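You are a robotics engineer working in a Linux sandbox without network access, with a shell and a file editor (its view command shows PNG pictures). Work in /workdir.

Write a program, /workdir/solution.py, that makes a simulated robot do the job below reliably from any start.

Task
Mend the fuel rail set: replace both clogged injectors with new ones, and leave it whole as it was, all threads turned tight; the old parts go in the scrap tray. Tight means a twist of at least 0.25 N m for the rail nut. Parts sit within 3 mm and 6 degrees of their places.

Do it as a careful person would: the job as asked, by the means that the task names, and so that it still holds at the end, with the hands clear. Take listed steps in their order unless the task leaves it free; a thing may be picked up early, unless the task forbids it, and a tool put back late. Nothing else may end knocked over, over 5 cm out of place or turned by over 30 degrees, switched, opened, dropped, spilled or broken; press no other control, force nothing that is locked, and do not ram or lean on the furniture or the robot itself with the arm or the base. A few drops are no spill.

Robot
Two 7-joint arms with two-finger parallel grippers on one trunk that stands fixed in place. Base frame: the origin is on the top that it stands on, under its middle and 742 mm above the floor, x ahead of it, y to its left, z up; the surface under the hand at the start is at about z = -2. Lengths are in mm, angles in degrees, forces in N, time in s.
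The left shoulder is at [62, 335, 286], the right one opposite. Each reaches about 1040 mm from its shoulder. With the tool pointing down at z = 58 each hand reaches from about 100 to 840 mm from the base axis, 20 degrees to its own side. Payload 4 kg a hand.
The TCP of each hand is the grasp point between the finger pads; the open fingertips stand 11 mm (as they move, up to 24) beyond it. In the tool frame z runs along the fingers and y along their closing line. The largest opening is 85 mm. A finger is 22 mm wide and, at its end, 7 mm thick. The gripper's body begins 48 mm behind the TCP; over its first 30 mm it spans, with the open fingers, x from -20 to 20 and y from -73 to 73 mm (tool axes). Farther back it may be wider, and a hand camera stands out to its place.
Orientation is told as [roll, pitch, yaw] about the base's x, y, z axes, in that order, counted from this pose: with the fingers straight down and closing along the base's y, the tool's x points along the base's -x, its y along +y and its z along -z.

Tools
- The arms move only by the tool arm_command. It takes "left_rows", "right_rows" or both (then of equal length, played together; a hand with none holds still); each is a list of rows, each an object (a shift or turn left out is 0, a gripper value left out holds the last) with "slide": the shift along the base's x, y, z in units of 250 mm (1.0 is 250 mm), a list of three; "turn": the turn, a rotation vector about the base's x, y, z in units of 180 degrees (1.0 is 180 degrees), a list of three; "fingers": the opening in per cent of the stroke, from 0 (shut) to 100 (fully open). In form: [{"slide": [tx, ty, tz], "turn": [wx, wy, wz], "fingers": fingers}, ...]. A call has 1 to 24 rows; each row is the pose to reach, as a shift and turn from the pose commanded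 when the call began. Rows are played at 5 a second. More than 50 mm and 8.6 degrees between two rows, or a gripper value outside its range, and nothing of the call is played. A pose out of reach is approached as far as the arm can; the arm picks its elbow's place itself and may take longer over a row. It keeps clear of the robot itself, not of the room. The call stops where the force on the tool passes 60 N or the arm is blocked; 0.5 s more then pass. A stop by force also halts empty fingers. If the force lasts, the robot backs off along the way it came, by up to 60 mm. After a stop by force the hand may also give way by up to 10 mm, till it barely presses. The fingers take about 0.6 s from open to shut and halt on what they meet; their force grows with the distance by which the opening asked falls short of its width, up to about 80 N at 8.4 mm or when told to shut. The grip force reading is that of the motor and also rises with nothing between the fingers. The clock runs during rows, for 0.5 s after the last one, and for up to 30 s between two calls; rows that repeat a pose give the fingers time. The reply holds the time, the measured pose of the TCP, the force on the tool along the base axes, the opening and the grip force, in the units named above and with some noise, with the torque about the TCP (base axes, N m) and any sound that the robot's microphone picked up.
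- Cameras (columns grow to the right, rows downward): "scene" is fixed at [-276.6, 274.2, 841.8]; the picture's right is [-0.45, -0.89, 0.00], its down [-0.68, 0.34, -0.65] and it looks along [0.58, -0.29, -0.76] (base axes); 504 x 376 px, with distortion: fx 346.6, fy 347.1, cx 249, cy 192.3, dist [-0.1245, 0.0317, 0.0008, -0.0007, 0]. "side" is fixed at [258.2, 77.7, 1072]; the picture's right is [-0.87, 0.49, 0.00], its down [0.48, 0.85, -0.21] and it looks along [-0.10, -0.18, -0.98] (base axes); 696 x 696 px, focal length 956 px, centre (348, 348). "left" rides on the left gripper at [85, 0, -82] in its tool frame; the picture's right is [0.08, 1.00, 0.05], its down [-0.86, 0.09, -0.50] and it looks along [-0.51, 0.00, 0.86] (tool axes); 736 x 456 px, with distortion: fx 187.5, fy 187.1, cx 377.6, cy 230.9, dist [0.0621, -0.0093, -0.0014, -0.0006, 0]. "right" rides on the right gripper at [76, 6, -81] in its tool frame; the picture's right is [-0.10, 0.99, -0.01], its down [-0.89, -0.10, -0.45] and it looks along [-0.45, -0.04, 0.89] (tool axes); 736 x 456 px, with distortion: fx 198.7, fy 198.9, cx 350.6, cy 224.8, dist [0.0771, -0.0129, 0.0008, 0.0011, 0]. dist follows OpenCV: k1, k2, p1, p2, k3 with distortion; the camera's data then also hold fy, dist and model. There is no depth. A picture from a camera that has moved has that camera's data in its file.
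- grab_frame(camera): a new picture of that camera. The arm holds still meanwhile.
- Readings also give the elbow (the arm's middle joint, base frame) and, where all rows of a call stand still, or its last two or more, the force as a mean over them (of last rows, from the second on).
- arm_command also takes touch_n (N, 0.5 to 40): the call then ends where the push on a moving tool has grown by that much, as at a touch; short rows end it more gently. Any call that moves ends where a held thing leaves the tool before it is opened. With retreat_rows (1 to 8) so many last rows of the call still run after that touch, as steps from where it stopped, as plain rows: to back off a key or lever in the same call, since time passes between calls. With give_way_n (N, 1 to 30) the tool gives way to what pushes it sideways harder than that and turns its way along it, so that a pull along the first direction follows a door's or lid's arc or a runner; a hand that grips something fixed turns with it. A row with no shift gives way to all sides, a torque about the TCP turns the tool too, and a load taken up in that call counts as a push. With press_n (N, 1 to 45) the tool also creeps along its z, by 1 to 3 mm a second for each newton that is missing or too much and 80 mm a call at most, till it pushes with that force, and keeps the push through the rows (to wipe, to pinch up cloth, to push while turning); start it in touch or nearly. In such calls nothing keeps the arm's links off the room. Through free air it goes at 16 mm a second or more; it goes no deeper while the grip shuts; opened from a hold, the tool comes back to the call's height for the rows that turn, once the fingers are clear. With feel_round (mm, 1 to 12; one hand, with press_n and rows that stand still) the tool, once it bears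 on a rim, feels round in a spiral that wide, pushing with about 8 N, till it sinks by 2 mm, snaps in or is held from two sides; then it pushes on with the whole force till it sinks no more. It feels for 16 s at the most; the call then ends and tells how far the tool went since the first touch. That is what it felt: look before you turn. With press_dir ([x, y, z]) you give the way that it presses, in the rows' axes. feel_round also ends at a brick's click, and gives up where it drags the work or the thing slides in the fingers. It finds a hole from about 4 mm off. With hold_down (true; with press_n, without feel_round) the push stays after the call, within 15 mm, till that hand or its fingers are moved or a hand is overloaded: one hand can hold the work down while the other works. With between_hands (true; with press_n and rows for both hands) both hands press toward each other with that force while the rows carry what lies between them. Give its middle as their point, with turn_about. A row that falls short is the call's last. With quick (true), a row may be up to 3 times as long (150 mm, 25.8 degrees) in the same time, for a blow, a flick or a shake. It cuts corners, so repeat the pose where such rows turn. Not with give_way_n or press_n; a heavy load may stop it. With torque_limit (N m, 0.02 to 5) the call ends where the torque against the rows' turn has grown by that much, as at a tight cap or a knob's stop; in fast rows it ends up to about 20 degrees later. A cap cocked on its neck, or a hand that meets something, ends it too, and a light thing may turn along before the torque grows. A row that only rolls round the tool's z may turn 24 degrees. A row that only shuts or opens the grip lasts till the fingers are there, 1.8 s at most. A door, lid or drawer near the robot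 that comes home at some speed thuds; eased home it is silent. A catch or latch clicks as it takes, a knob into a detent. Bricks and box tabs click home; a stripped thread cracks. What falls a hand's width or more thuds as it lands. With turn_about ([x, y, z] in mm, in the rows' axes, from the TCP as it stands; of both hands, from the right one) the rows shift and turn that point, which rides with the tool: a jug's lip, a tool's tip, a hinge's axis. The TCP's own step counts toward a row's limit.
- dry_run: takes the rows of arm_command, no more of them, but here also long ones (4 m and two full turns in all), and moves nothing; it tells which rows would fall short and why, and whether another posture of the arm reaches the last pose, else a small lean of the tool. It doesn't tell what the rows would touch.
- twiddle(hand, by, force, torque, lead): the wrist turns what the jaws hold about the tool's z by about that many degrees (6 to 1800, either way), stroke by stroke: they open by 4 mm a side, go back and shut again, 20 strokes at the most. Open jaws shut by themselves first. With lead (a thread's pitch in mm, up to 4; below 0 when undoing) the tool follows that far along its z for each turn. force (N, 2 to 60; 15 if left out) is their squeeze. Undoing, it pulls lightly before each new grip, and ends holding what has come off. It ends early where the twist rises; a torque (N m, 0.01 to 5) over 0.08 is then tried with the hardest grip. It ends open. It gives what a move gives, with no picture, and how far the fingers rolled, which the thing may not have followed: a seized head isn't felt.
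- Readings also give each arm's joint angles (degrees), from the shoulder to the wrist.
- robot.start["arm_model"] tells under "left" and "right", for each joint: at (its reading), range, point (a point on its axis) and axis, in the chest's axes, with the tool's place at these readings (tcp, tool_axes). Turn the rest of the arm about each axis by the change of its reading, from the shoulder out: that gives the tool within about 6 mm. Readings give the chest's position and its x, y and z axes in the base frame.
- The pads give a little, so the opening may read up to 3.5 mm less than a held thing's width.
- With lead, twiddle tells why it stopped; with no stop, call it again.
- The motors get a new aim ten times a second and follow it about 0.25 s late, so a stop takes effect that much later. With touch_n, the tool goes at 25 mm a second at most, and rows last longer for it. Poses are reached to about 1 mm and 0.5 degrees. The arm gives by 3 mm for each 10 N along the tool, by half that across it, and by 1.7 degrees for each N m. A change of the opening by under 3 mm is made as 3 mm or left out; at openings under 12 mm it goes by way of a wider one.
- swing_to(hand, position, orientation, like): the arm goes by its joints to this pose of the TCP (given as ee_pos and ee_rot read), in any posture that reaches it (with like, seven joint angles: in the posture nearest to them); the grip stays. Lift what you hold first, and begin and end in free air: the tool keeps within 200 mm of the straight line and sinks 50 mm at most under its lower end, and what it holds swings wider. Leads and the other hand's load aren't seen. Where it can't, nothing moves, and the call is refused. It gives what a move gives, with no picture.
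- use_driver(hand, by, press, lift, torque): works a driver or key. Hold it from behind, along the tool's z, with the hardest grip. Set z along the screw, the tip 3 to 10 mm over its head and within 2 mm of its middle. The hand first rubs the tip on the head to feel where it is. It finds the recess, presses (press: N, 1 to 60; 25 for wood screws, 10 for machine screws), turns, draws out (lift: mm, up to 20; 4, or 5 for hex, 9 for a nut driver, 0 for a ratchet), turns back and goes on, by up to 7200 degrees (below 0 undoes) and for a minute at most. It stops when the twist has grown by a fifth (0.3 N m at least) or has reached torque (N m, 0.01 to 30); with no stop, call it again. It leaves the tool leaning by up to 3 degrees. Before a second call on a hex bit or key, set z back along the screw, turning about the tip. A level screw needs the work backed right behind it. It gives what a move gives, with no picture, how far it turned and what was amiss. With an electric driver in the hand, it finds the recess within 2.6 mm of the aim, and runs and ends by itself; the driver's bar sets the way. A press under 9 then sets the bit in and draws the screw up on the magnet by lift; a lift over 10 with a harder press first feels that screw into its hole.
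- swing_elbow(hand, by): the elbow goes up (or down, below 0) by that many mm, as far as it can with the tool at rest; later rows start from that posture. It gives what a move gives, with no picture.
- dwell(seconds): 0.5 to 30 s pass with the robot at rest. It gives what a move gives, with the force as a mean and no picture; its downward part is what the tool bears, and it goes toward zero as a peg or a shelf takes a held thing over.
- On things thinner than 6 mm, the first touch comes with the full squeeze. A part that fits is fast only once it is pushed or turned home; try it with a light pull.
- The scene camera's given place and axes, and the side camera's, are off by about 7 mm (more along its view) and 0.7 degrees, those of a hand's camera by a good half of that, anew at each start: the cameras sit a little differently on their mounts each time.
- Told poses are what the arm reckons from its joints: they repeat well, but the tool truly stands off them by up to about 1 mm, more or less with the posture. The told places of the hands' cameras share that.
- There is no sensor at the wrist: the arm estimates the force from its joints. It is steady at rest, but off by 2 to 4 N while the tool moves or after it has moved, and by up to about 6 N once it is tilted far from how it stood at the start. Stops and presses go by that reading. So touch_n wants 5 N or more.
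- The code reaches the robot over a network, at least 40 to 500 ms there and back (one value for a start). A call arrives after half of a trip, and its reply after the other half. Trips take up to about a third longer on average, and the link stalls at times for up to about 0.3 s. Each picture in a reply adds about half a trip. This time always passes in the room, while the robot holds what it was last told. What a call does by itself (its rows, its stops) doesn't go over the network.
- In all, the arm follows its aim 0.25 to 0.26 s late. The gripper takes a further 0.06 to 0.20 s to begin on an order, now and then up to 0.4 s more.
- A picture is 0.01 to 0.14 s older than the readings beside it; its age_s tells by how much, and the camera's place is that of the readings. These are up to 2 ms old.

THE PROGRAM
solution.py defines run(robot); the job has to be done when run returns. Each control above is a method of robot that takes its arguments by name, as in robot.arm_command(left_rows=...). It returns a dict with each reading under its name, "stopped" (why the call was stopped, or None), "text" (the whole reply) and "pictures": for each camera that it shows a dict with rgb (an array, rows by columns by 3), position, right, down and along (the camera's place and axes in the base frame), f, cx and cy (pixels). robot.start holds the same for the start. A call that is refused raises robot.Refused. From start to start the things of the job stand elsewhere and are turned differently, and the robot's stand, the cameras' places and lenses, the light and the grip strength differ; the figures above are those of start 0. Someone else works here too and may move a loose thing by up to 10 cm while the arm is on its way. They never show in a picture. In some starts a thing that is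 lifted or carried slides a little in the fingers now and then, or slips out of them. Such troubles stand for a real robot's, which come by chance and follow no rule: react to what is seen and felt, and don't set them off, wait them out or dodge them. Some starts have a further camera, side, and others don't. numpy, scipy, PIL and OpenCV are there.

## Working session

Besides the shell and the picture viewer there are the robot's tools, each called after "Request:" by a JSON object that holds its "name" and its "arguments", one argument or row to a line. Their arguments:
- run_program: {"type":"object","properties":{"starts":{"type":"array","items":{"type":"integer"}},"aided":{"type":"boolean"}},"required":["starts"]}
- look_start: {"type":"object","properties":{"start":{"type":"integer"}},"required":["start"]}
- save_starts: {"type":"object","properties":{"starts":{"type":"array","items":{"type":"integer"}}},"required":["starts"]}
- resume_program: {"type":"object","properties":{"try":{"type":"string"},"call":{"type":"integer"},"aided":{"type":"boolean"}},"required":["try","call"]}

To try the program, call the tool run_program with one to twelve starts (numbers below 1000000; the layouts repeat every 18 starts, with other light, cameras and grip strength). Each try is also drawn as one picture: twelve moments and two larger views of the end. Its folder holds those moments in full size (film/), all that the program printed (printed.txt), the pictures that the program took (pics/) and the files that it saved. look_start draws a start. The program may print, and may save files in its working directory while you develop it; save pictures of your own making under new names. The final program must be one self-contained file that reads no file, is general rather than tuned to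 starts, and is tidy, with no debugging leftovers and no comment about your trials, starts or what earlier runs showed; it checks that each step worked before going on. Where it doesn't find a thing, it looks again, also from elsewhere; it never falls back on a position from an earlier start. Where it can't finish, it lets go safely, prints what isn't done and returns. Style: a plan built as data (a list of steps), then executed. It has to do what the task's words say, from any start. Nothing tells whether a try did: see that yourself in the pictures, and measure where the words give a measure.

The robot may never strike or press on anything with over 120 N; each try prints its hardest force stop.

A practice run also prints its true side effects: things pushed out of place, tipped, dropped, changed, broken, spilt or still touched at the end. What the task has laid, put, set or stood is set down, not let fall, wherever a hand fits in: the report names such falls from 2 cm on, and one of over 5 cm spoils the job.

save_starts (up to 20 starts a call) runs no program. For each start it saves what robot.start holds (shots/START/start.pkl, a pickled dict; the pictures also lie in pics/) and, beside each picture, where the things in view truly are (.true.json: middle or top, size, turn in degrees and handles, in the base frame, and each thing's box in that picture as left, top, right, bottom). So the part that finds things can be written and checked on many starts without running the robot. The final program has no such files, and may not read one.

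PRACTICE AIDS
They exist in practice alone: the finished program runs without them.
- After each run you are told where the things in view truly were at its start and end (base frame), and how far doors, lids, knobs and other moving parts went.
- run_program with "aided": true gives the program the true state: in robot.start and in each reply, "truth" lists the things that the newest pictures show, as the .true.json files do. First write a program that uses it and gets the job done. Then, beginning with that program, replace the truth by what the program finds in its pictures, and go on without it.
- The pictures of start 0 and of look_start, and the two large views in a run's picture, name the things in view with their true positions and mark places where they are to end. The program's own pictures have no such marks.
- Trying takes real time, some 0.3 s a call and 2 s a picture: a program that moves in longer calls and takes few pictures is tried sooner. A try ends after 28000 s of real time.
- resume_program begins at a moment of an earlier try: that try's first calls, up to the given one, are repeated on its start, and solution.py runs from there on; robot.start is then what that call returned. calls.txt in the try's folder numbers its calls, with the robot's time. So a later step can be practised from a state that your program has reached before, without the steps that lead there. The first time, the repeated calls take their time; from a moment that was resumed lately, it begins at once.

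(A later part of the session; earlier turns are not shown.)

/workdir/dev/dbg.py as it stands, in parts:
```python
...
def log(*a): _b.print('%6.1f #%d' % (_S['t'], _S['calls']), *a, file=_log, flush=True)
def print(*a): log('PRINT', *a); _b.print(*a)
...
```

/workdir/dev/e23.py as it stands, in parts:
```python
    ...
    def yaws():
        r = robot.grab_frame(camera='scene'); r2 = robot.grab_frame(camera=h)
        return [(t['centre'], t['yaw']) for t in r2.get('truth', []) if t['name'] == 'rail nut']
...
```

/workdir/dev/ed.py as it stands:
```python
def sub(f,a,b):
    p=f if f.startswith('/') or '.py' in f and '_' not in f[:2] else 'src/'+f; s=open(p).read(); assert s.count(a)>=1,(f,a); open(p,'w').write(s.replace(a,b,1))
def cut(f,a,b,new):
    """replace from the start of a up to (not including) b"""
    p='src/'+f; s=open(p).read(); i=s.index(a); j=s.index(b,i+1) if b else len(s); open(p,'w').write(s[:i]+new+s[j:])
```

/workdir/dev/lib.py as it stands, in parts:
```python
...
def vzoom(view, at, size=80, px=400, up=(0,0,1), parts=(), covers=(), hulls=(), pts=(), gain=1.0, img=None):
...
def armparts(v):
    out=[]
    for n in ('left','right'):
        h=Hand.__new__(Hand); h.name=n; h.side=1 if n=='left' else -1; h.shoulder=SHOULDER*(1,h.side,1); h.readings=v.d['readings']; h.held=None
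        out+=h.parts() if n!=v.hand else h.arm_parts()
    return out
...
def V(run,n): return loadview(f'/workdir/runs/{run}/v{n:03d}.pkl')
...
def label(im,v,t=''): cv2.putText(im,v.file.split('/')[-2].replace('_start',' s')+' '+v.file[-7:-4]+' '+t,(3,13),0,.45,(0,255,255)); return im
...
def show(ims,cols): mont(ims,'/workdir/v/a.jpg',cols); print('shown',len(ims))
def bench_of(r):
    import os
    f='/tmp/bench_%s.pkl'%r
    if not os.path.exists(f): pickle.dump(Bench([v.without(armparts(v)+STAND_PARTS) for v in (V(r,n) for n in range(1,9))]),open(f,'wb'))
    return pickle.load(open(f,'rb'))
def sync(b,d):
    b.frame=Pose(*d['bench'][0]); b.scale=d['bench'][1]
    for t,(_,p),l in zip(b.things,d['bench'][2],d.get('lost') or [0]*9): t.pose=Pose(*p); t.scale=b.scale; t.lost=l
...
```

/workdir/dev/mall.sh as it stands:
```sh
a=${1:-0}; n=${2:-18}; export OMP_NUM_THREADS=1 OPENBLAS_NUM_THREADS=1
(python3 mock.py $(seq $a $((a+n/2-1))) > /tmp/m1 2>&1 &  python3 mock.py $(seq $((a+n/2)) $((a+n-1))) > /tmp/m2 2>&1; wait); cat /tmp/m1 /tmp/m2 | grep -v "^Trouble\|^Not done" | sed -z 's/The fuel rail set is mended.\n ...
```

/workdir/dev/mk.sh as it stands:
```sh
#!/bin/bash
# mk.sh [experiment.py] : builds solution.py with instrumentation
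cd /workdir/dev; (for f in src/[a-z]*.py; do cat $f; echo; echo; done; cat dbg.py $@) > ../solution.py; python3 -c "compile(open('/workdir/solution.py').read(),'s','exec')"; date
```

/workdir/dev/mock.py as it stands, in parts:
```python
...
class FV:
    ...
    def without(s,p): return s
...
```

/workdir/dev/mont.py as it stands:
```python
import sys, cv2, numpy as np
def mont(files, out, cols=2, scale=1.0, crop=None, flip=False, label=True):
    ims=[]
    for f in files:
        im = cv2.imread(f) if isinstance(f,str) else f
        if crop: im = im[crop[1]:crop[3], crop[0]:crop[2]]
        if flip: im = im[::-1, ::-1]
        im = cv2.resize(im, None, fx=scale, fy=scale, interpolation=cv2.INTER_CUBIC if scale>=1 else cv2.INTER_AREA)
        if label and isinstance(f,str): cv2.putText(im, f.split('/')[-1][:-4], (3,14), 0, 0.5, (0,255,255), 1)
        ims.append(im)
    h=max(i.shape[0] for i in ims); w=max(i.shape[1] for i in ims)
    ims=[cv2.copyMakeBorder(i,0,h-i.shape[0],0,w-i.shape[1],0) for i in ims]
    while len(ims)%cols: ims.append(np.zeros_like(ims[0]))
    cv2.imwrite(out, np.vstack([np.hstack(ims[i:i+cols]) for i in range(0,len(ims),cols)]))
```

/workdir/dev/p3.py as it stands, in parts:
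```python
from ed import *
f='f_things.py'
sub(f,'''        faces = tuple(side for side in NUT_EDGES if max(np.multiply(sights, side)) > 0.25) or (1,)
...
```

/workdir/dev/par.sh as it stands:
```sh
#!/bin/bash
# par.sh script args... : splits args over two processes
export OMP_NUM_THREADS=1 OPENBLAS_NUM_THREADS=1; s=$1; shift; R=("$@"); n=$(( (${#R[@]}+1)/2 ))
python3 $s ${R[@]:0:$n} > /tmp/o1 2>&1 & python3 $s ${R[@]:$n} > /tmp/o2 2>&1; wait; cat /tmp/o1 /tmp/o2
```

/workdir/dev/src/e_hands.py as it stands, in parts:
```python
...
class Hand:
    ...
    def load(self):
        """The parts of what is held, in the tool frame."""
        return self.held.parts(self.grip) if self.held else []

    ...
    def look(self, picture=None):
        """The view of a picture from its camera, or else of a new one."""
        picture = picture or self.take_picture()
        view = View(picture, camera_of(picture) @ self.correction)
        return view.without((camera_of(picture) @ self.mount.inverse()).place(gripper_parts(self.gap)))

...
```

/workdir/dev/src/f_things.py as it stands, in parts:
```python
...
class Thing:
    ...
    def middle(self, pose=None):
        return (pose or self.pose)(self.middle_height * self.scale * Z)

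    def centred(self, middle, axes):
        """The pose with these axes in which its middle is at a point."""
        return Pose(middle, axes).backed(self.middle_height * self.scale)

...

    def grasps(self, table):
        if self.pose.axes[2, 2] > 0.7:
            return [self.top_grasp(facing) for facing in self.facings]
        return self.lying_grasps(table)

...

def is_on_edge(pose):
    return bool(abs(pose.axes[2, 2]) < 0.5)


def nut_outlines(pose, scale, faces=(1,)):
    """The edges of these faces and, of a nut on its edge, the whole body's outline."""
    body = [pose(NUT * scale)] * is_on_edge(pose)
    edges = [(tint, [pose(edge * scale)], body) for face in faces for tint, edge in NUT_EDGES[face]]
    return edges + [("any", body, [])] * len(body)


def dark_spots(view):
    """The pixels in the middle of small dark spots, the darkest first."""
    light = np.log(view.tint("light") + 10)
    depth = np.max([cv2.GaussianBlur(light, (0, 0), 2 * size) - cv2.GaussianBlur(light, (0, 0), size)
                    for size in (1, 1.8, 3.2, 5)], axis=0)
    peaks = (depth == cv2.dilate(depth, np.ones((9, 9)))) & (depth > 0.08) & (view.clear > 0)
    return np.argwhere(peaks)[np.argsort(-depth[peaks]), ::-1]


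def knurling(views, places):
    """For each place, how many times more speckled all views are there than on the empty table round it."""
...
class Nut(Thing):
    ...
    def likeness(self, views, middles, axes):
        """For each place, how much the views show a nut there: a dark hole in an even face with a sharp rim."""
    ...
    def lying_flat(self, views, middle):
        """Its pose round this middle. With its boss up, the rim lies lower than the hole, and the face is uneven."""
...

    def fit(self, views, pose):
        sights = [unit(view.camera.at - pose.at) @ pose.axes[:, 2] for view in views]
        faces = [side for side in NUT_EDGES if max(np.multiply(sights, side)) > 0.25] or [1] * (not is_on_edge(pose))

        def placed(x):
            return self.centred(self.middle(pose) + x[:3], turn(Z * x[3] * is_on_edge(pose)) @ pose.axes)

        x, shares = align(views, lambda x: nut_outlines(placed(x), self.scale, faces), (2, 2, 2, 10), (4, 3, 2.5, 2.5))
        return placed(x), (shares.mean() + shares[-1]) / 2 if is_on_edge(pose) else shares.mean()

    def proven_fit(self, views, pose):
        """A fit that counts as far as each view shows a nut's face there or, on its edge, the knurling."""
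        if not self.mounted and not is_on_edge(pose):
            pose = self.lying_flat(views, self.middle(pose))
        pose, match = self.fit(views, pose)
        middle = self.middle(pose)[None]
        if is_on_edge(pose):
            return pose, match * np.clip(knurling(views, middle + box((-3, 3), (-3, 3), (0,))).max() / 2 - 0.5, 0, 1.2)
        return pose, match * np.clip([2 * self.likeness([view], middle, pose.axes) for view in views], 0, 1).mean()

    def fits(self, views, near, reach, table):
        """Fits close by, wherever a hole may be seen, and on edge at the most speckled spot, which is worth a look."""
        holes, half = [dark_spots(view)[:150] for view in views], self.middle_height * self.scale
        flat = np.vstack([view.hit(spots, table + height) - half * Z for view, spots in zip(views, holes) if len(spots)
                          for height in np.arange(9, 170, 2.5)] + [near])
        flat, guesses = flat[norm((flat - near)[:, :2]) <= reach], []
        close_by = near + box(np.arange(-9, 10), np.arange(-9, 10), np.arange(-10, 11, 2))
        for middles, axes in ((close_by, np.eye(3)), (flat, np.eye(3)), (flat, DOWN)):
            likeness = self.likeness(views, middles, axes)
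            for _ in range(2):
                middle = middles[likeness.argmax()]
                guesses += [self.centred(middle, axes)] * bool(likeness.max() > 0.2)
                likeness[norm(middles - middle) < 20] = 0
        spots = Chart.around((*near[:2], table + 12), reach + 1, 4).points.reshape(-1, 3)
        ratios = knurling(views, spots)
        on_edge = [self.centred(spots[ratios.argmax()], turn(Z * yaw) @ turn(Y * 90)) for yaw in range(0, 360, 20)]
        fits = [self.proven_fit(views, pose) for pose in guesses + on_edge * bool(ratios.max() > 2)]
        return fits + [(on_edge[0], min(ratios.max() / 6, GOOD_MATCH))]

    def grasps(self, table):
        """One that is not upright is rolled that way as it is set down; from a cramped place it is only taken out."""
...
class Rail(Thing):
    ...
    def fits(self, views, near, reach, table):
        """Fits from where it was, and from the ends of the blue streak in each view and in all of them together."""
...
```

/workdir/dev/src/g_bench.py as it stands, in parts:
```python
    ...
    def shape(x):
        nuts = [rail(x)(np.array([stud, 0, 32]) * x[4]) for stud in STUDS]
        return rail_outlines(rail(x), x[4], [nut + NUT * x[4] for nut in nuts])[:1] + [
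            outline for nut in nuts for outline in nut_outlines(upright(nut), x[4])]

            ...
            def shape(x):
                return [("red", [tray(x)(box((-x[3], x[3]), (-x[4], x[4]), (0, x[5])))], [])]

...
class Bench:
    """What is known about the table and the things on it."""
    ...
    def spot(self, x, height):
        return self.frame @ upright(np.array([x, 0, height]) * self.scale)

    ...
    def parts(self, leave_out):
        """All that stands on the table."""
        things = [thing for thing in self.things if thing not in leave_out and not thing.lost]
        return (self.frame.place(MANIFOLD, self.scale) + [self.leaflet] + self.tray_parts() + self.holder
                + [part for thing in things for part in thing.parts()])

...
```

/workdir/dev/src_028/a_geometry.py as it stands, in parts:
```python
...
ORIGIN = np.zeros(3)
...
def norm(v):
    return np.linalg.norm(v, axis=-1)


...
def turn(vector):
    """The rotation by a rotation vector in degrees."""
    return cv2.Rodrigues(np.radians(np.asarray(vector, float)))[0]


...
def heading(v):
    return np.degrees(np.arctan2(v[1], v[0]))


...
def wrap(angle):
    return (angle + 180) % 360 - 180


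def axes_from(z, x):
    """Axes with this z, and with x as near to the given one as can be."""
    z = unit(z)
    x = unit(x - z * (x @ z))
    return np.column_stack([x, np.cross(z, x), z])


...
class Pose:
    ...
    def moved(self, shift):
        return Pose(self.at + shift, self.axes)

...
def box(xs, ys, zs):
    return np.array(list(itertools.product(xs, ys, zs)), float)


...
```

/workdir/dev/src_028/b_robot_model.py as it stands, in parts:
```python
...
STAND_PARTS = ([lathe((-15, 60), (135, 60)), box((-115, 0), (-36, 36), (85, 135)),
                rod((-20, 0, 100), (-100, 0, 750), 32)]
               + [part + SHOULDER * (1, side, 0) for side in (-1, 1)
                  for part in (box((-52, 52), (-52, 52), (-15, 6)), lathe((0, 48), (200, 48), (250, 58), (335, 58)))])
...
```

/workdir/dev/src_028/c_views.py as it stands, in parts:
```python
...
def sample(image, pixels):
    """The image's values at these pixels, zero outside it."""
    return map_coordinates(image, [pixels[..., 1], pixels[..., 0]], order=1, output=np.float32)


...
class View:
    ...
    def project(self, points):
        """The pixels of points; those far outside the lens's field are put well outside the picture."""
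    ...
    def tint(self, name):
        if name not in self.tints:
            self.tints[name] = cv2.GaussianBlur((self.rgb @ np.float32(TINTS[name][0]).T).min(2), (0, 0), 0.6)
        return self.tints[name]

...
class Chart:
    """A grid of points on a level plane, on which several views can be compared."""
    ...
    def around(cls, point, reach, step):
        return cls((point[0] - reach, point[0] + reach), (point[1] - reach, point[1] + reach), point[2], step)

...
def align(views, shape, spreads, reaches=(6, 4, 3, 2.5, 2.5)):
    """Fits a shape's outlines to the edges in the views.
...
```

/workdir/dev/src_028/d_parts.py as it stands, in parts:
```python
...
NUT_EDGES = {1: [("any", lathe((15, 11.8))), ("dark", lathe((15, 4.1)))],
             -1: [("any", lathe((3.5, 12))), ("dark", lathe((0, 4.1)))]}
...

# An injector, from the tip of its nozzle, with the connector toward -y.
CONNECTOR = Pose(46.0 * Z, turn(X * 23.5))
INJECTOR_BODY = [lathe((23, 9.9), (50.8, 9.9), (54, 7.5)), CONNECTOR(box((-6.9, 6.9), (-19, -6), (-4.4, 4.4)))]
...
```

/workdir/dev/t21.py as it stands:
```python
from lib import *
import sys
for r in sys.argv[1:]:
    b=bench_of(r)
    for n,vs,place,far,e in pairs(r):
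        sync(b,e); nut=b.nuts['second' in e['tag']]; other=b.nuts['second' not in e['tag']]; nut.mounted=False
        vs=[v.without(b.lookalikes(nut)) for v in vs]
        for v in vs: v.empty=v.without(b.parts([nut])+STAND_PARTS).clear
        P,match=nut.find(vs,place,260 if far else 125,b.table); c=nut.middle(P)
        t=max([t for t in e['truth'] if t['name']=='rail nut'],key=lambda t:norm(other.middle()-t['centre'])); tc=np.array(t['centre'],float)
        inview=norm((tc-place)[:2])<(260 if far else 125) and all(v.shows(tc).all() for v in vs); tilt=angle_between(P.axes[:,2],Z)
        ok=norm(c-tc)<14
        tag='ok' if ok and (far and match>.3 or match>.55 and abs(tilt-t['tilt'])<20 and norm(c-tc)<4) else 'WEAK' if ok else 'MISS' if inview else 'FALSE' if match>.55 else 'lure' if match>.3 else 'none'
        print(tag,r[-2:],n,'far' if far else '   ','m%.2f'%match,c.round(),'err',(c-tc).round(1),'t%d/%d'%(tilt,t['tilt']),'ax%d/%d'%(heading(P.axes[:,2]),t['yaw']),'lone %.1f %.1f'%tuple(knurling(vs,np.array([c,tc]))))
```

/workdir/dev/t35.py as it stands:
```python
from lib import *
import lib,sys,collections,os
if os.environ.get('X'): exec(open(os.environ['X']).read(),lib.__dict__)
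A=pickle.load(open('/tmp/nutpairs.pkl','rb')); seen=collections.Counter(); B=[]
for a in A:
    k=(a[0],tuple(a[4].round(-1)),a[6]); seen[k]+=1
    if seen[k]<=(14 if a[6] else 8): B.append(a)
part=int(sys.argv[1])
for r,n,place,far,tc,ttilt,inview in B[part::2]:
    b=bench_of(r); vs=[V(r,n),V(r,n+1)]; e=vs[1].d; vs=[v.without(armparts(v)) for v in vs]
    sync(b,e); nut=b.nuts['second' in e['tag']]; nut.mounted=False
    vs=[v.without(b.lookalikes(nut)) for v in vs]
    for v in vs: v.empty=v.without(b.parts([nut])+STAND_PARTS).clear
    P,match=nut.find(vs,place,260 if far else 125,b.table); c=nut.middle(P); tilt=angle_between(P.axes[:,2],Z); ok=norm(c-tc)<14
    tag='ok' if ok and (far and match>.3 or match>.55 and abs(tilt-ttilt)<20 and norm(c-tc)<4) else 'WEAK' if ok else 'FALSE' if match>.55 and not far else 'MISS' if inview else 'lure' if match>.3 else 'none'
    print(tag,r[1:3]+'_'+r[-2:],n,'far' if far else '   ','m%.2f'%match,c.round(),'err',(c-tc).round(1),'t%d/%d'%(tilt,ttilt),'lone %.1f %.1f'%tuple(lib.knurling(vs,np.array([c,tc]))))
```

View /workdir/v/a.jpg

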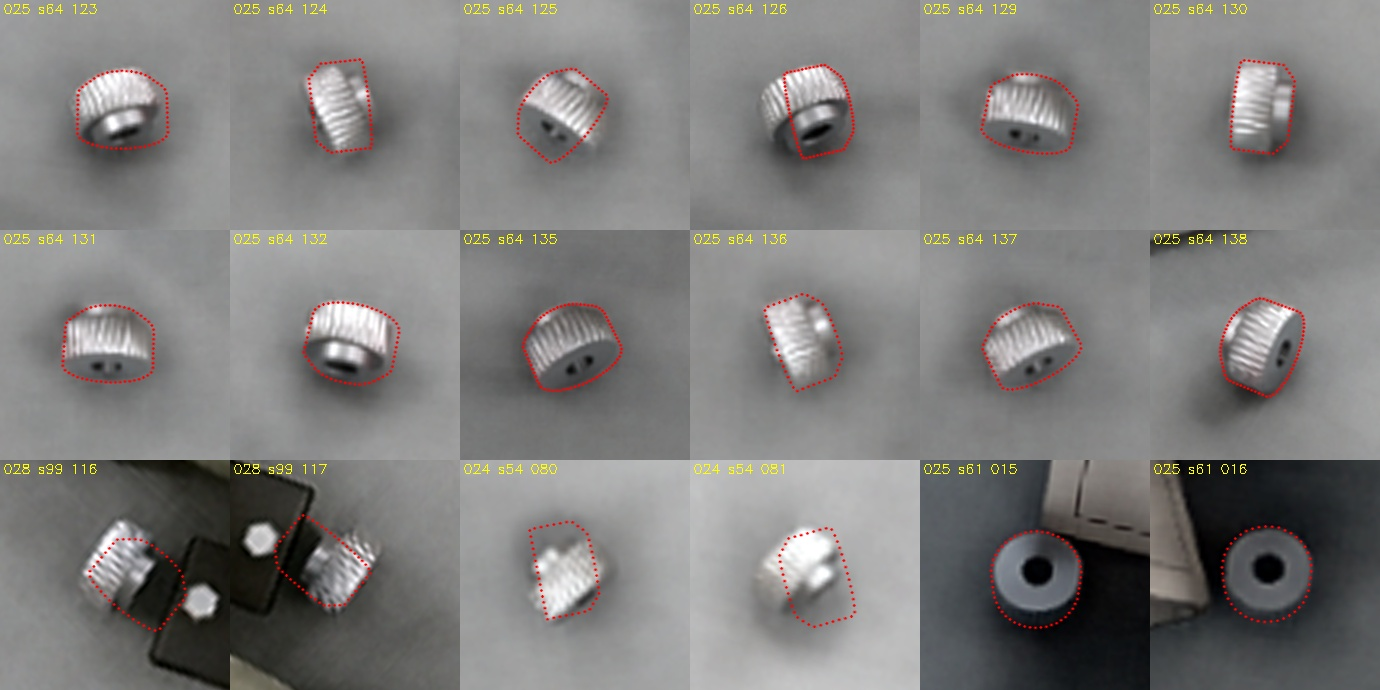

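```bash
cd /workdir/dev; sed -n 60,68p src/a_geometry.py; sed -n 123,132p src/a_geometry.py; cat > t38.py <<'E'
from lib import *
import sys,time
A={(a[0],a[1]):a for a in pickle.load(open('/tmp/nutpairs.pkl','rb'))}; ims=[]
ARC = np.array([turn(Z * way) @ (12.5, 0, 0) for way in (-55, -30, -10, 10, 30, 55)])
BAND = np.vstack([ARC + z * Z for z in (-4, 0, 4)])
BESIDE = np.vstack([ARC - 8 * Z, ARC + 8 * Z, box((0,), (-15, 15), (-4, 0, 4))])
def band(views, middle, scale, w=1):
    middles = middle + box(range(-10, 11), range(-10, 11), (-2, 0, 2)); ways=[turn(Z*yaw)@X for yaw in range(0,180,6)]
    scores = np.zeros((len(views),len(ways), len(middles)))
    for view,S in zip(views,scores):
        light = np.log(view.tint("light") + 10)
        feature = light + w*cv2.morphologyEx(light, cv2.MORPH_GRADIENT, np.ones((3, 3)))
        for k, way in enumerate(ways):
            axes = axes_from(way, view.camera.at - middle)
            inside, outside = (sample(feature, view.project(middles[:, None] + scale*points @ axes.T)) for points in (BAND, BESIDE))
            S[k] = inside.mean(1) - 0.5*inside.std(1) - outside.mean(1)-0.5*outside.std(1)
    k,j=np.unravel_index(scores.mean(0).argmax(),scores.shape[1:])
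    return middles[j],ways[k],scores[:,k,j]
K=[('025_start64',123),('025_start64',125),('025_start64',129),('025_start64',135),('028_start99',116),('028_start99',70),('028_start99',104),('024_start54',80),('024_start54',134),('025_start63',97),('025_start61',15),('024_start62',78)]
K+=[k for k,a in A.items() if a[6] and not a[3] and (a[5]<10 or a[5]>170)]
for i,key in enumerate(K):
    r,n,place,far,tc,ttilt,inview=A[key]
    b=bench_of(r); vs=[V(r,n),V(r,n+1)]; e=vs[1].d; vs=[v.without(armparts(v)) for v in vs]
    sync(b,e); nut=b.nuts['second' in e['tag']]; nut.mounted=False
    for v in vs: v.empty=v.without(b.parts([nut])+STAND_PARTS).clear
    spots = Chart.around((*tc[:2], b.table + 12), 30, 4).points.reshape(-1, 3); R=knurling(vs,spots); t=time.time()
    m,way,s=band(vs,spots[R.argmax()],b.scale)
    Ps=[nut.centred(m-1.75*sd*way,axes_from(sd*way,Z)) for sd in (-1,1)]
    L=[nut.likeness(vs,nut.middle(P)+box((-1,0,1),(-1,0,1),(-1,0,1)),P.axes).max() for P in Ps]; P=Ps[np.argmax(L)]
    print(key,int(ttilt),'knurl %.1f'%R.max(),s,int(heading(P.axes[:,2])),(nut.middle(P)-tc).round(1),np.round(L,2),'%.1fs'%(time.time()-t))
    if i<12:
        for v in vs: ims.append(label(vzoom(v,tc,60,230,gain=1.2,parts=nut.parts(P)),v))
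show(ims,6)
E
python3 t38.py
```

```text
def axes_from(z, x):
    """Axes with this z, and with x as near to the given one as can be."""
    z = unit(z)
    x = unit(x - z * (x @ z))
    return np.column_stack([x, np.cross(z, x), z])


def box(xs, ys, zs):
    return np.array(list(itertools.product(xs, ys, zs)), float)


def lathe(*rings, sides=24):
    """The vertices of rings (z, radius) round the z axis."""
    a = np.arange(sides) * 2 * np.pi / sides
    return np.vstack([np.column_stack([r * np.cos(a), r * np.sin(a), np.full(sides, z)]) for z, r in rings])


('025_start64', 123) 90 knurl 4.5 [0.17 0.31] -66 [-1.7 -2.4  0.8] [0.44 0.  ] 0.2s
('025_start64', 125) 90 knurl 4.7 [0.25 0.28] -66 [-1.7 -1.4 -1.2] [0.87 0.28] 0.2s
('025_start64', 129) 90 knurl 5.0 [0.25 0.3 ] -66 [-2.7 -2.4  0.8] [0.37 0.04] 0.2s
('025_start64', 135) 90 knurl 4.5 [0.15 0.25] -66 [-1.7 -2.4  0.8] [0.45 0.14] 0.2s
('028_start99', 116) 90 knurl 3.8 [0.24 0.39] -18 [-0.7  0.5  3.3] [0. 0.] 0.2s
('028_start99', 70) 90 knurl 3.6 [0.06 0.35] 168 [ 5.7 -0.4  3.3] [0.   0.09] 0.2s
('028_start99', 104) 90 knurl 3.4 [0.19 0.23] -18 [ 1.3 -0.5  3.3] [0. 0.] 0.2s
('024_start54', 80) 90 knurl 3.9 [0.13 0.12] -150 [ 5.5 -1.1  2. ] [0. 0.] 0.2s
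('024_start54', 134) 90 knurl 4.9 [ 0.31 -0.02] 36 [ 4.6 -1.   2. ] [0.03 1.25] 0.2s
('025_start63', 97) 90 knurl 3.6 [0.21 0.09] -18 [-2.7 -0.5  3.2] [0. 0.] 0.2s
('025_start61', 15) 0 knurl 3.4 [-0.12  0.35] -83 [-1.2 -0.3  5.9] [0.23 0.  ] 0.2s
('024_start62', 78) 180 knurl 8.1 [0.04 0.04] -162 [-1.3  8.5  6.6] [0. 0.] 0.2s
('023_start44', 81) 180 knurl 6.6 [ 0.18 -0.03] -36 [-4.4  2.   5.2] [0. 0.] 0.2s
('024_start56', 15) 0 knurl 1.6 [-0.01  0.22] -114 [-0.3 -2.4  0.2] [0.25 0.06] 0.2s
('024_start56', 86) 0 knurl 2.4 [0.   0.12] -24 [0.4 0.7 6.6] [0. 0.] 0.2s
('024_start57', 20) 0 knurl 2.5 [-0.03  0.1 ] -60 [-2.9  5.5  5.7] [0.04 0.  ] 0.2s
('024_start57', 98) 0 knurl 3.0 [ 0.19 -0.01] -54 [-1.   0.4  5.3] [0.19 0.04] 0.2s
('024_start58', 15) 180 knurl 1.6 [0.24 0.3 ] -168 [-2.3 -0.6 -1.9] [0. 0.] 0.2s
('024_start59', 15) 0 knurl 2.9 [0.03 0.17] 162 [ 0.7 -2.5  0.9] [0.03 0.12] 0.2s
('024_start59', 26) 180 knurl 7.3 [0.06 0.14] 174 [ 4.7 -2.2  0.9] [0.  0.1] 0.2s
('024_start60', 20) 0 knurl 2.4 [-0.09  0.14] 72 [0.5 0.3 5.7] [0.  0.1] 0.2s
('024_start60', 69) 0 knurl 1.5 [-0.06  0.22] 114 [ 0.7 -0.6  4.5] [0.   0.19] 0.2s
('024_start61', 15) 180 knurl 3.2 [0.06 0.04] -54 [-4.   7.4  9.2] [0. 0.] 0.2s
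('024_start62', 80) 180 knurl 5.3 [-0.03 -0.01] -54 [-13.   13.4   6.6] [0. 0.] 0.2s
('024_start63', 15) 180 knurl 4.8 [0.14 0.19] -168 [0.7 1.4 2.4] [0. 0.] 0.2s
('025_start54', 15) 0 knurl 4.9 [0.04 0.13] -48 [-0.2 -0.7  7.3] [0.08 0.  ] 0.2s
('025_start54', 26) 0 knurl 1.0 [0.07 0.06] 156 [ 3.6 -4.7 -2.5] [0.   0.12] 0.2s
('025_start57', 20) 180 knurl 7.4 [-0.04  0.05] -96 [0.2 0.7 5.6] [0.13 0.  ] 0.2s
('025_start59', 35) 180 knurl 4.9 [0.16 0.14] -102 [ 1.4 -0.3  2.6] [0. 0.] 0.2s
('025_start59', 133) 0 knurl 4.0 [0.13 0.23] -96 [0.2 0.7 4.6] [0.11 0.  ] 0.2s
('025_start61', 15) 0 knurl 3.4 [-0.12  0.35] -83 [-1.2 -0.3  5.9] [0.23 0.  ] 0.2s
('025_start64', 15) 0 knurl 4.3 [0.05 0.09] -150 [-0.5 -0.1  4.3] [0.11 0.  ] 0.2s
('025_start64', 26) 0 knurl 5.7 [0.01 0.14] 6 [-2.7 -1.2  5.8] [0.   0.11] 0.2s
('025_start64', 103) 0 knurl 3.4 [ 0.05 -0.04] 6 [1.3 0.8 4.8] [0.06 0.14] 0.2s
('025_start66', 17) 180 knurl 5.3 [ 0.15 -0.06] -138 [ 9.3 -9.8  4.1] [0. 0.] 0.2s
('025_start66', 106) 0 knurl 2.9 [0.25 0.19] -156 [-0.4 -0.3  4.9] [0.1 0. ] 0.2s
('025_start66', 146) 0 knurl 3.8 [ 0.15 -0.06] 156 [-0.4 -0.7  6.9] [0.   0.11] 0.2s
shown 24
```

View /workdir/v/a.jpg

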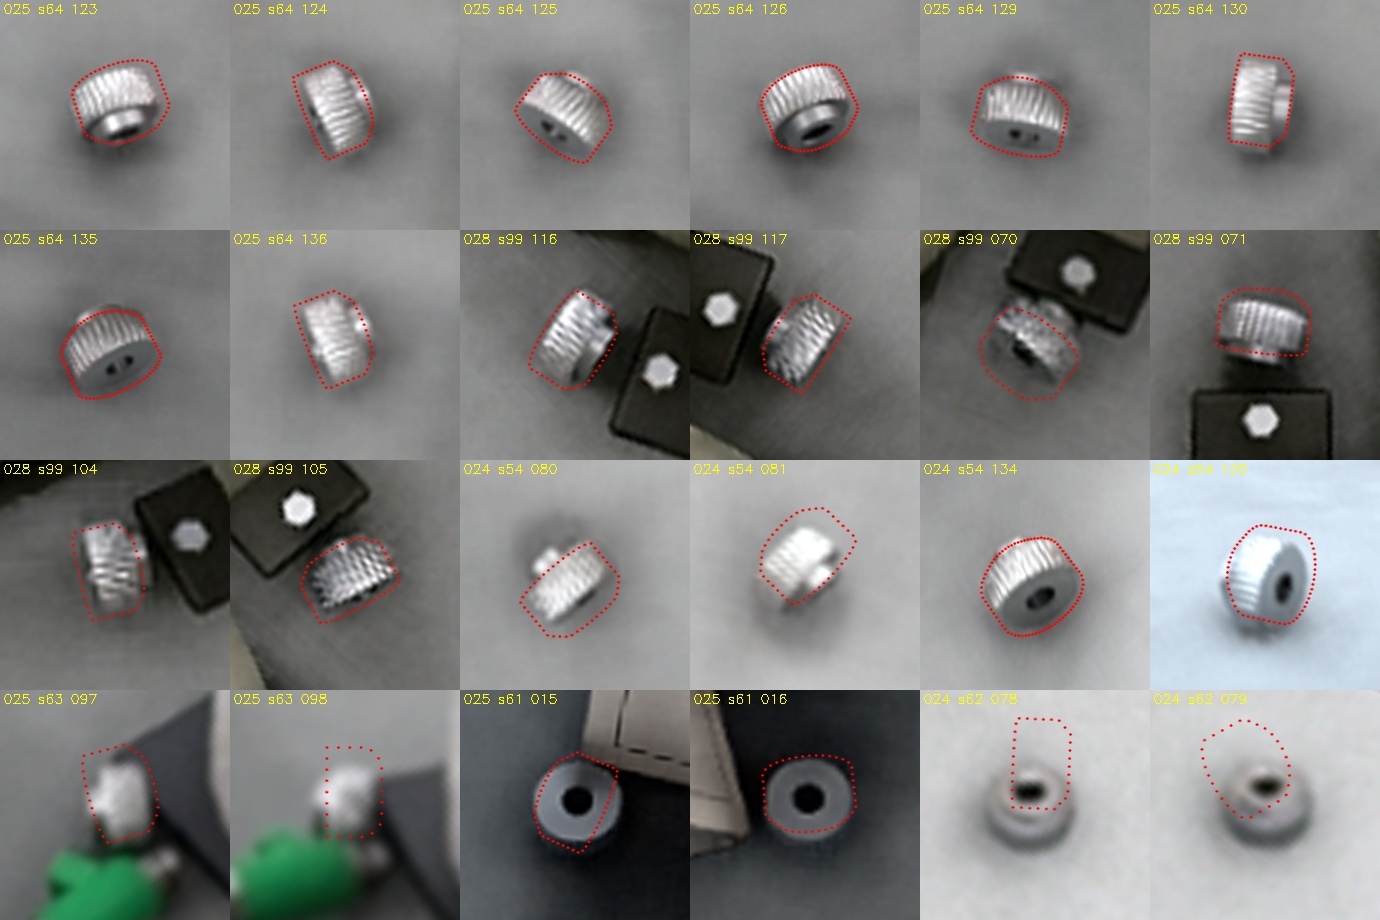

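```bash
cd /workdir/dev; cat > t39.py <<'E'
from lib import *
import sys,time
A={(a[0],a[1]):a for a in pickle.load(open('/tmp/nutpairs.pkl','rb'))}; D=[]
K=[('025_start64',n,-63) for n in (123,125,129,131,135,137)]+[('028_start99',n,-15) for n in (116,70,104,86,134)]+[('024_start54',n,33) for n in (80,82,134,98)]
for r,n,yaw in K:
    _,_,place,far,tc,ttilt,inview=A[r,n]
    b=bench_of(r); vs=[V(r,n),V(r,n+1)]; sync(b,vs[1].d); D.append((vs,tc,yaw,b.scale,b.table))
def band(views, middle, scale, w, top, zs, sd, boss):
    ARC = np.array([turn(Z * way) @ (12.5, 0, 0) for way in np.degrees(np.arcsin(np.linspace(-top,top,6)))])
    BAND = np.vstack([ARC + z * Z for z in (-2, 2, 6)]+[ARC[1:-1]/2-6*Z]*boss)
    BESIDE = np.vstack([(ARC-6*Z)[[0,-1]] if boss else ARC - 6 * Z, ARC + 10 * Z, box((0,), (-15, 15), (-2, 2, 6))]+[ARC[1:-1]/2-10*Z]*boss)
    middles = middle + box(range(-9, 10), range(-9, 10), zs); yaws=range(0,360,6)
    scores = np.zeros((len(yaws), len(middles)))
    for view in views:
        light = np.log(view.tint("light") + 10)
        feature = light + w*cv2.morphologyEx(light, cv2.MORPH_GRADIENT, np.ones((3, 3)))
        for k, yaw in enumerate(yaws):
            axes = axes_from(turn(Z*yaw)@X, view.camera.at - middle)
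            inside, outside = (sample(feature, view.project(middles[:, None] + scale*points @ axes.T)) for points in (BAND, BESIDE))
            scores[k] += inside.mean(1) - sd*inside.std(1) - outside.mean(1)-sd*outside.std(1)
    k,j=np.unravel_index(scores.argmax(),scores.shape)
    return middles[j],yaws[k]
for a in list(itertools.product((1,3),(.8,.92),((0,),),(0,.5),(0,1)))[int(sys.argv[1])::2]:
    E=[]
    for vs,tc,yaw,s,t in D:
        m,y=band(vs,np.array([*tc[:2],t+12.5*s]),s,*a); E.append((norm((m-tc)[:2]),abs(wrap(y-yaw))))
    E=np.array(E); print(a,'pos mean %.1f max %.1f'%(E[:,0].mean(),E[:,0].max()),'flips',(E[:,1]>90).sum(),'axis max',np.minimum(E[:,1],180-E[:,1]).max())
E
./par.sh t39.py 0 1 | sort
```

```text
(1, 0.8, (0,), 0, 0) pos mean 3.6 max 9.2 flips 7 axis max 57.0
(1, 0.8, (0,), 0, 1) pos mean 2.5 max 9.5 flips 2 axis max 39.0
(1, 0.8, (0,), 0.5, 0) pos mean 4.3 max 9.5 flips 10 axis max 69.0
(1, 0.8, (0,), 0.5, 1) pos mean 2.3 max 6.7 flips 2 axis max 27.0
(1, 0.92, (0,), 0, 0) pos mean 3.8 max 9.2 flips 7 axis max 63.0
(1, 0.92, (0,), 0, 1) pos mean 2.9 max 9.5 flips 5 axis max 45.0
(1, 0.92, (0,), 0.5, 0) pos mean 4.4 max 9.2 flips 10 axis max 63.0
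(1, 0.92, (0,), 0.5, 1) pos mean 2.2 max 6.7 flips 3 axis max 15.0
(3, 0.8, (0,), 0, 0) pos mean 4.2 max 9.0 flips 6 axis max 87.0
(3, 0.8, (0,), 0, 1) pos mean 2.8 max 9.0 flips 7 axis max 81.0
(3, 0.8, (0,), 0.5, 0) pos mean 4.7 max 9.0 flips 8 axis max 87.0
(3, 0.8, (0,), 0.5, 1) pos mean 2.4 max 8.0 flips 7 axis max 81.0
(3, 0.92, (0,), 0, 0) pos mean 3.8 max 9.1 flips 8 axis max 87.0
(3, 0.92, (0,), 0, 1) pos mean 3.4 max 8.0 flips 6 axis max 75.0
(3, 0.92, (0,), 0.5, 0) pos mean 4.5 max 9.5 flips 9 axis max 87.0
(3, 0.92, (0,), 0.5, 1) pos mean 3.0 max 9.5 flips 7 axis max 75.0
```

```bash
cd /workdir/dev; sed -i 's/itertools.product((1,3),(.8,.92),((0,),),(0,.5),(0,1))/itertools.product((0.3,.7,1),(.86,),((0,),(-2,0,2)),(.3,.6),(1,))/' t39.py; ./par.sh t39.py 0 1 | sort
```

```text
(0.3, 0.86, (-2, 0, 2), 0.3, 1) pos mean 2.3 max 5.7 flips 0 axis max 15.0
(0.3, 0.86, (-2, 0, 2), 0.6, 1) pos mean 2.1 max 5.7 flips 0 axis max 15.0
(0.3, 0.86, (0,), 0.3, 1) pos mean 2.6 max 7.2 flips 1 axis max 21.0
(0.3, 0.86, (0,), 0.6, 1) pos mean 2.7 max 6.7 flips 1 axis max 15.0
(0.7, 0.86, (-2, 0, 2), 0.3, 1) pos mean 2.4 max 5.7 flips 1 axis max 21.0
(0.7, 0.86, (-2, 0, 2), 0.6, 1) pos mean 2.2 max 5.7 flips 1 axis max 21.0
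(0.7, 0.86, (0,), 0.3, 1) pos mean 2.4 max 7.2 flips 1 axis max 21.0
(0.7, 0.86, (0,), 0.6, 1) pos mean 2.4 max 7.6 flips 1 axis max 21.0
(1, 0.86, (-2, 0, 2), 0.3, 1) pos mean 2.7 max 5.7 flips 3 axis max 39.0
(1, 0.86, (-2, 0, 2), 0.6, 1) pos mean 2.3 max 5.7 flips 3 axis max 27.0
(1, 0.86, (0,), 0.3, 1) pos mean 2.8 max 9.5 flips 4 axis max 33.0
(1, 0.86, (0,), 0.6, 1) pos mean 2.6 max 7.6 flips 3 axis max 27.0
```

```bash
cd /workdir/dev; cat > p4.py <<'E'
from ed import *
f='f_things.py'
cut(f,'def nut_outlines','def dark_spots','''def nut_outlines(pose, scale, face=1):
    return [(tint, [pose(edge * scale)], []) for tint, edge in NUT_EDGES[face]]


''')
cut(f,'''    def fit(self, views, pose):
        sights''','''    def fits(self, views, near, reach, table):
        """Fits close by''','''    def fit_on_edge(self, views, middle):
        """Its pose round this middle in which its bright side stands out most, and how well that matches."""
        def placed(middle, yaw, up=Z):
            return self.centred(middle, axes_from(turn(Z * yaw) @ X, up))

        middles, yaws = middle + box(range(-10, 11), range(-10, 11), (-2, 0, 2)), range(0, 360, 6)
        contrasts = np.zeros((len(yaws), len(middles)))
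        for view in views:
            light = np.log(view.tint("light") + 10)
            light += 0.3 * cv2.morphologyEx(light, cv2.MORPH_GRADIENT, np.ones((3, 3)))
            for row, yaw in zip(contrasts, yaws):
                on, off = (sample(light, view.project(middles[:, None] + points))
                           for points in placed(ORIGIN, yaw, view.camera.at - middle).place(NUT_SIDE, self.scale))
                row += (on.mean(1) - off.mean(1) - 0.6 * (on.std(1) + off.std(1))) / len(views)
        way, place = np.unravel_index(contrasts.argmax(), contrasts.shape)
        speckle = knurling(views, middles[place] + box((-4, 0, 4), (-4, 0, 4), (0,))).max()
        return placed(middles[place], yaws[way]), min(speckle / 5, 0.43 + contrasts.max(), 0.6)

    def fit(self, views, pose):
        if is_on_edge(pose):
            return self.fit_on_edge(views, self.middle(pose))
        face = 1 if pose.axes[2, 2] > 0 else -1
        x, shares = align(views, lambda x: nut_outlines(pose.moved(x), self.scale, face), (2, 2, 2), (4, 3, 2.5, 2.5))
        return pose.moved(x), shares.mean()

    def proven_fit(self, views, pose):
        """A fit as lying flat that counts as far as each view shows a nut's face there."""
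        pose, match = self.fit(views, pose if self.mounted else self.lying_flat(views, self.middle(pose)))
        likeness = [self.likeness([view], self.middle(pose)[None], pose.axes) for view in views]
        return pose, match * np.clip(2 * np.array(likeness), 0, 1).mean()

''')
cut(f,'''        ratios = knurling(views, spots)
''','    def grasps(self, table):\n        """One that is not','''        on_edge = self.fit_on_edge(views, spots[knurling(views, spots).argmax()])
        return [self.proven_fit(views, pose) for pose in guesses] + [on_edge]

''')
sub(f,'and on edge at the most speckled spot, which is worth a look.','and on its edge at the most speckled spot.')
cut(f,'def is_on_edge','def nut_outlines','')
sub(f,'if is_on_edge(pose):','if abs(pose.axes[2, 2]) < 0.5:')
sub('d_parts.py','''
# An injector, from''','''
# Points on a nut's side as seen from its x, and points just beside it.
NUT_ARC = np.array([turn(Z * way) @ (12.5, 0, 0) for way in (-59, -31, -10, 10, 31, 59)])
NUT_SIDE = [np.vstack([NUT_ARC + 5.5 * Z, NUT_ARC + 9.5 * Z, NUT_ARC + 13.5 * Z, NUT_ARC[1:-1] / 2 + 1.5 * Z]),
            np.vstack([NUT_ARC + 17.5 * Z, NUT_ARC[::5] + 1.5 * Z, NUT_ARC[1:-1] / 2 - 2.5 * Z,
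                       box((0,), (-15, 15), (5.5, 9.5, 13.5))])]

# An injector, from''')
E
python3 p4.py; grep -n "is_on_edge" src/*.py; time ./par.sh t35.py 0 1 | sort -k2,2 -k3,3n > /tmp/new35; cut -d' ' -f1 /tmp/new35 | sort | uniq -c; grep -v "^none" /tmp/new35 | grep -v "^MISS.*\(_60 \|25_63\)" | grep -v "^ok.*far\|^lure.*m0.3" | grep "^[^o]\|t90/" | sed 's/  */ /g' | cut -c1-110
```

```text
     28 MISS
      6 WEAK
     10 lure
     41 none
     88 ok
WEAK 23_44 67 far m0.23 [187. 26. -3.] err [-4.1 -0. -4.4] t180/180 lone 0.0 0.0
MISS 24_54 92 far m0.20 [430. 477. 12.] err [-10. -11.4 2. ] t90/90 lone 0.6 0.0
MISS 25_57 111 far m0.24 [251. 192. 27.] err [ 0.1 -54.7 -123.4] t180/0 lone 0.0 0.0
lure 25_57 141 far m0.43 [286. -60. 31.] err [ 1193.9 -1332.9 763.5] t180/90 lone 0.0 0.0
WEAK 25_60 18 far m0.26 [346. -54. 8.] err [0.8 4.5 5.1] t180/35 lone 0.1 0.1
WEAK 25_60 24 m0.33 [346. -53. 7.] err [0.9 4.9 4.3] t180/35 lone 0.0 0.0
WEAK 25_60 26 m0.29 [346. -53. 6.] err [1.5 5.1 2.7] t0/35 lone 0.0 0.0
WEAK 25_60 46 m0.23 [346. -54. 8.] err [1.1 4.4 4.6] t0/35 lone 0.0 0.1
ok 25_64 123 m0.60 [ 327. -303. 10.] err [-2.5 -1.9 -1.2] t90/90 lone 4.2 5.1
ok 25_64 125 m0.60 [ 328. -302. 12.] err [-2.1 -0.8 0.8] t90/90 lone 4.1 3.3
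ok 25_64 129 m0.60 [ 328. -302. 14.] err [-1.9 -1.4 2.8] t90/90 lone 4.6 4.0
ok 25_64 131 m0.60 [ 329. -303. 10.] err [-1.2 -1.6 -1.2] t90/90 lone 3.2 4.2
ok 25_64 135 m0.57 [ 329. -303. 10.] err [-0.9 -1.9 -1.2] t90/90 lone 4.3 4.3
ok 25_64 137 m0.56 [ 328. -302. 14.] err [-2. -0.6 2.8] t90/90 lone 4.7 4.0
lure 25_65 22 far m0.49 [ 270. -182. 23.] err [-1087.5 2527.9 757.9] t0/90 lone 0.0 0.0
WEAK 28_99 72 m0.53 [312. 253. 7.] err [ 3.5 -1.1 3.3] t90/90 lone 0.2 0.1
MISS 28_99 110 far m0.18 [310. 316. 144.] err [ 2.3 61.8 139.9] t0/90 lone 0.0 2.5
MISS 28_99 112 far m0.26 [234. 112. 149.] err [ -74.5 -141.9 144.7] t180/90 lone 0.0 0.0
ok 28_99 116 m0.60 [307. 255. 7.] err [-0.9 0.7 3.3] t90/90 lone 3.8 3.3
real	1m52.781s
user	3m26.127s
sys	0m12.878s
```

```bash
cd /workdir/dev; ./par.sh t21.py $(cd ../runs; ls -d 021_start3* 021_start4[0-3] 024_start5[67] 025_start59 025_start66) > /tmp/r21; cut -d' ' -f1 /tmp/r21 | sort | uniq -c; grep -v "^ok" /tmp/r21 | cut -c1-120 | head; bash mall.sh 18 18 | cut -c1-120; ./mk.sh; awk 'length>120' src/*.py
```

```text
      1 MISS
      4 WEAK
     51 ok
MISS 39 54     m0.28 [422. 523.  -3.] err [53.  -1.4 -6. ] t0/0 ax0/-156 lone 0.4 0.6
WEAK 59 18     m0.52 [587. 551.   8.] err [-1.1 -3.5 -0.3] t90/90 ax-18/65 lone 3.5 2.9
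WEAK 59 21     m0.52 [587. 551.   6.] err [-0.8 -3.5 -2.3] t90/90 ax-12/65 lone 2.8 3.4
WEAK 59 38     m0.48 [467. 554.   6.] err [-1.  -0.6 -2.4] t90/90 ax-78/9 lone 1.9 2.2
WEAK 66 32     m0.53 [ 436. -184.    8.] err [-0.9  0.5  1.1] t90/90 ax18/-77 lone 4.2 3.6
18 ok sim 1151 cpu 17 Tl40 Tl40 S33/0s r:side r5 r:side r29
19 ok sim 1153 cpu 18 Tl40 Tl40 l:side r15 l:side r42
20 ok sim 1175 cpu 18 ELBOW ELBOW ELBOW Tl40 Tl40 l:side r7 l:side r21
21 ok sim 1183 cpu 19 Tl40 Tr40 r:side r8 S34/0s r:side r4
22 ok sim 1184 cpu 18 Tl40 Tl40 r:side r17 r:side r10 S24/0s S20/0s
23 ok sim 1154 cpu 18 Tl40 Tl40 l:side r41 S35/0s r:side r24
24 ok sim 1181 cpu 18 S17/0s Tl52 Tr40 r:side r16 l:side r40
25 ok sim 1184 cpu 18 Tl40 Tl40 S19/0s r:side r9 r:side r21
26 ok sim 1152 cpu 18 Tr40 Tr40 l:side r-0 r:side r23
27 ok sim 1186 cpu 18 ELBOW ELBOW ELBOW Tr40 Tl40 l:side r38 S37/0s r:side r25 S26/0s S24/0s
28 ok sim 1160 cpu 18 Tr40 Tr40 r:side r18 l:side r5
29 ok sim 1165 cpu 18 Tl40 Tr52 S31/0s S12/0s r:side r22 S42/0s r:side r44
30 ok sim 1185 cpu 18 Tl40 Tr40 S29/0s r:side r15 r:side r4
31 ok sim 1161 cpu 18 Tl40 S39/0s Tl40 S36/0s r:side r28 S25/0s r:side r-0
32 ok sim 1200 cpu 39 Tr52 Tr52 SNone/4s SNone/4s S55/2s SNone/5s S61/4s S28/0s r:awkward r14 r:side r13 l:side r6 S23/0
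33 ok sim 1153 cpu 18 Tr52 Tr40 r:side r32 r:side r6
34 ok sim 1170 cpu 18 Tl40 Tr40 l:side r23 S36/0s r:side r4
35 ok sim 1214 cpu 19 Tl40 S35/0s Tr40 S27/0s l:side r31 r:side r32
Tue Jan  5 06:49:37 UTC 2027
```

```bash
cd /workdir/dev; sed -i 's|min(speckle / 5, 0.43 + contrasts.max(), 0.6)|min(speckle / 5, 0.54 + contrasts.max() / 4)|' src/f_things.py; cat > t40.py <<'E'
from lib import *
for n in (54,55): print([t['centre'] for t in V('021_start39',n).d['truth'] if t['name']=='rail nut'])
E
python3 t40.py; ./mk.sh; tail -3 /workdir/solution.py | cut -c1-80
```

```text
[[421.0, 525.0, 3.0], [596.0, -150.0, 3.0]]
[[369.0, 524.0, 3.0], [596.0, -150.0, 3.0]]
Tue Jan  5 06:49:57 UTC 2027
    try: _run(_Spy(robot))
    except Exception:
        import traceback; log('CRASH', traceback.format_exc()); _b.print('CRASH'
```

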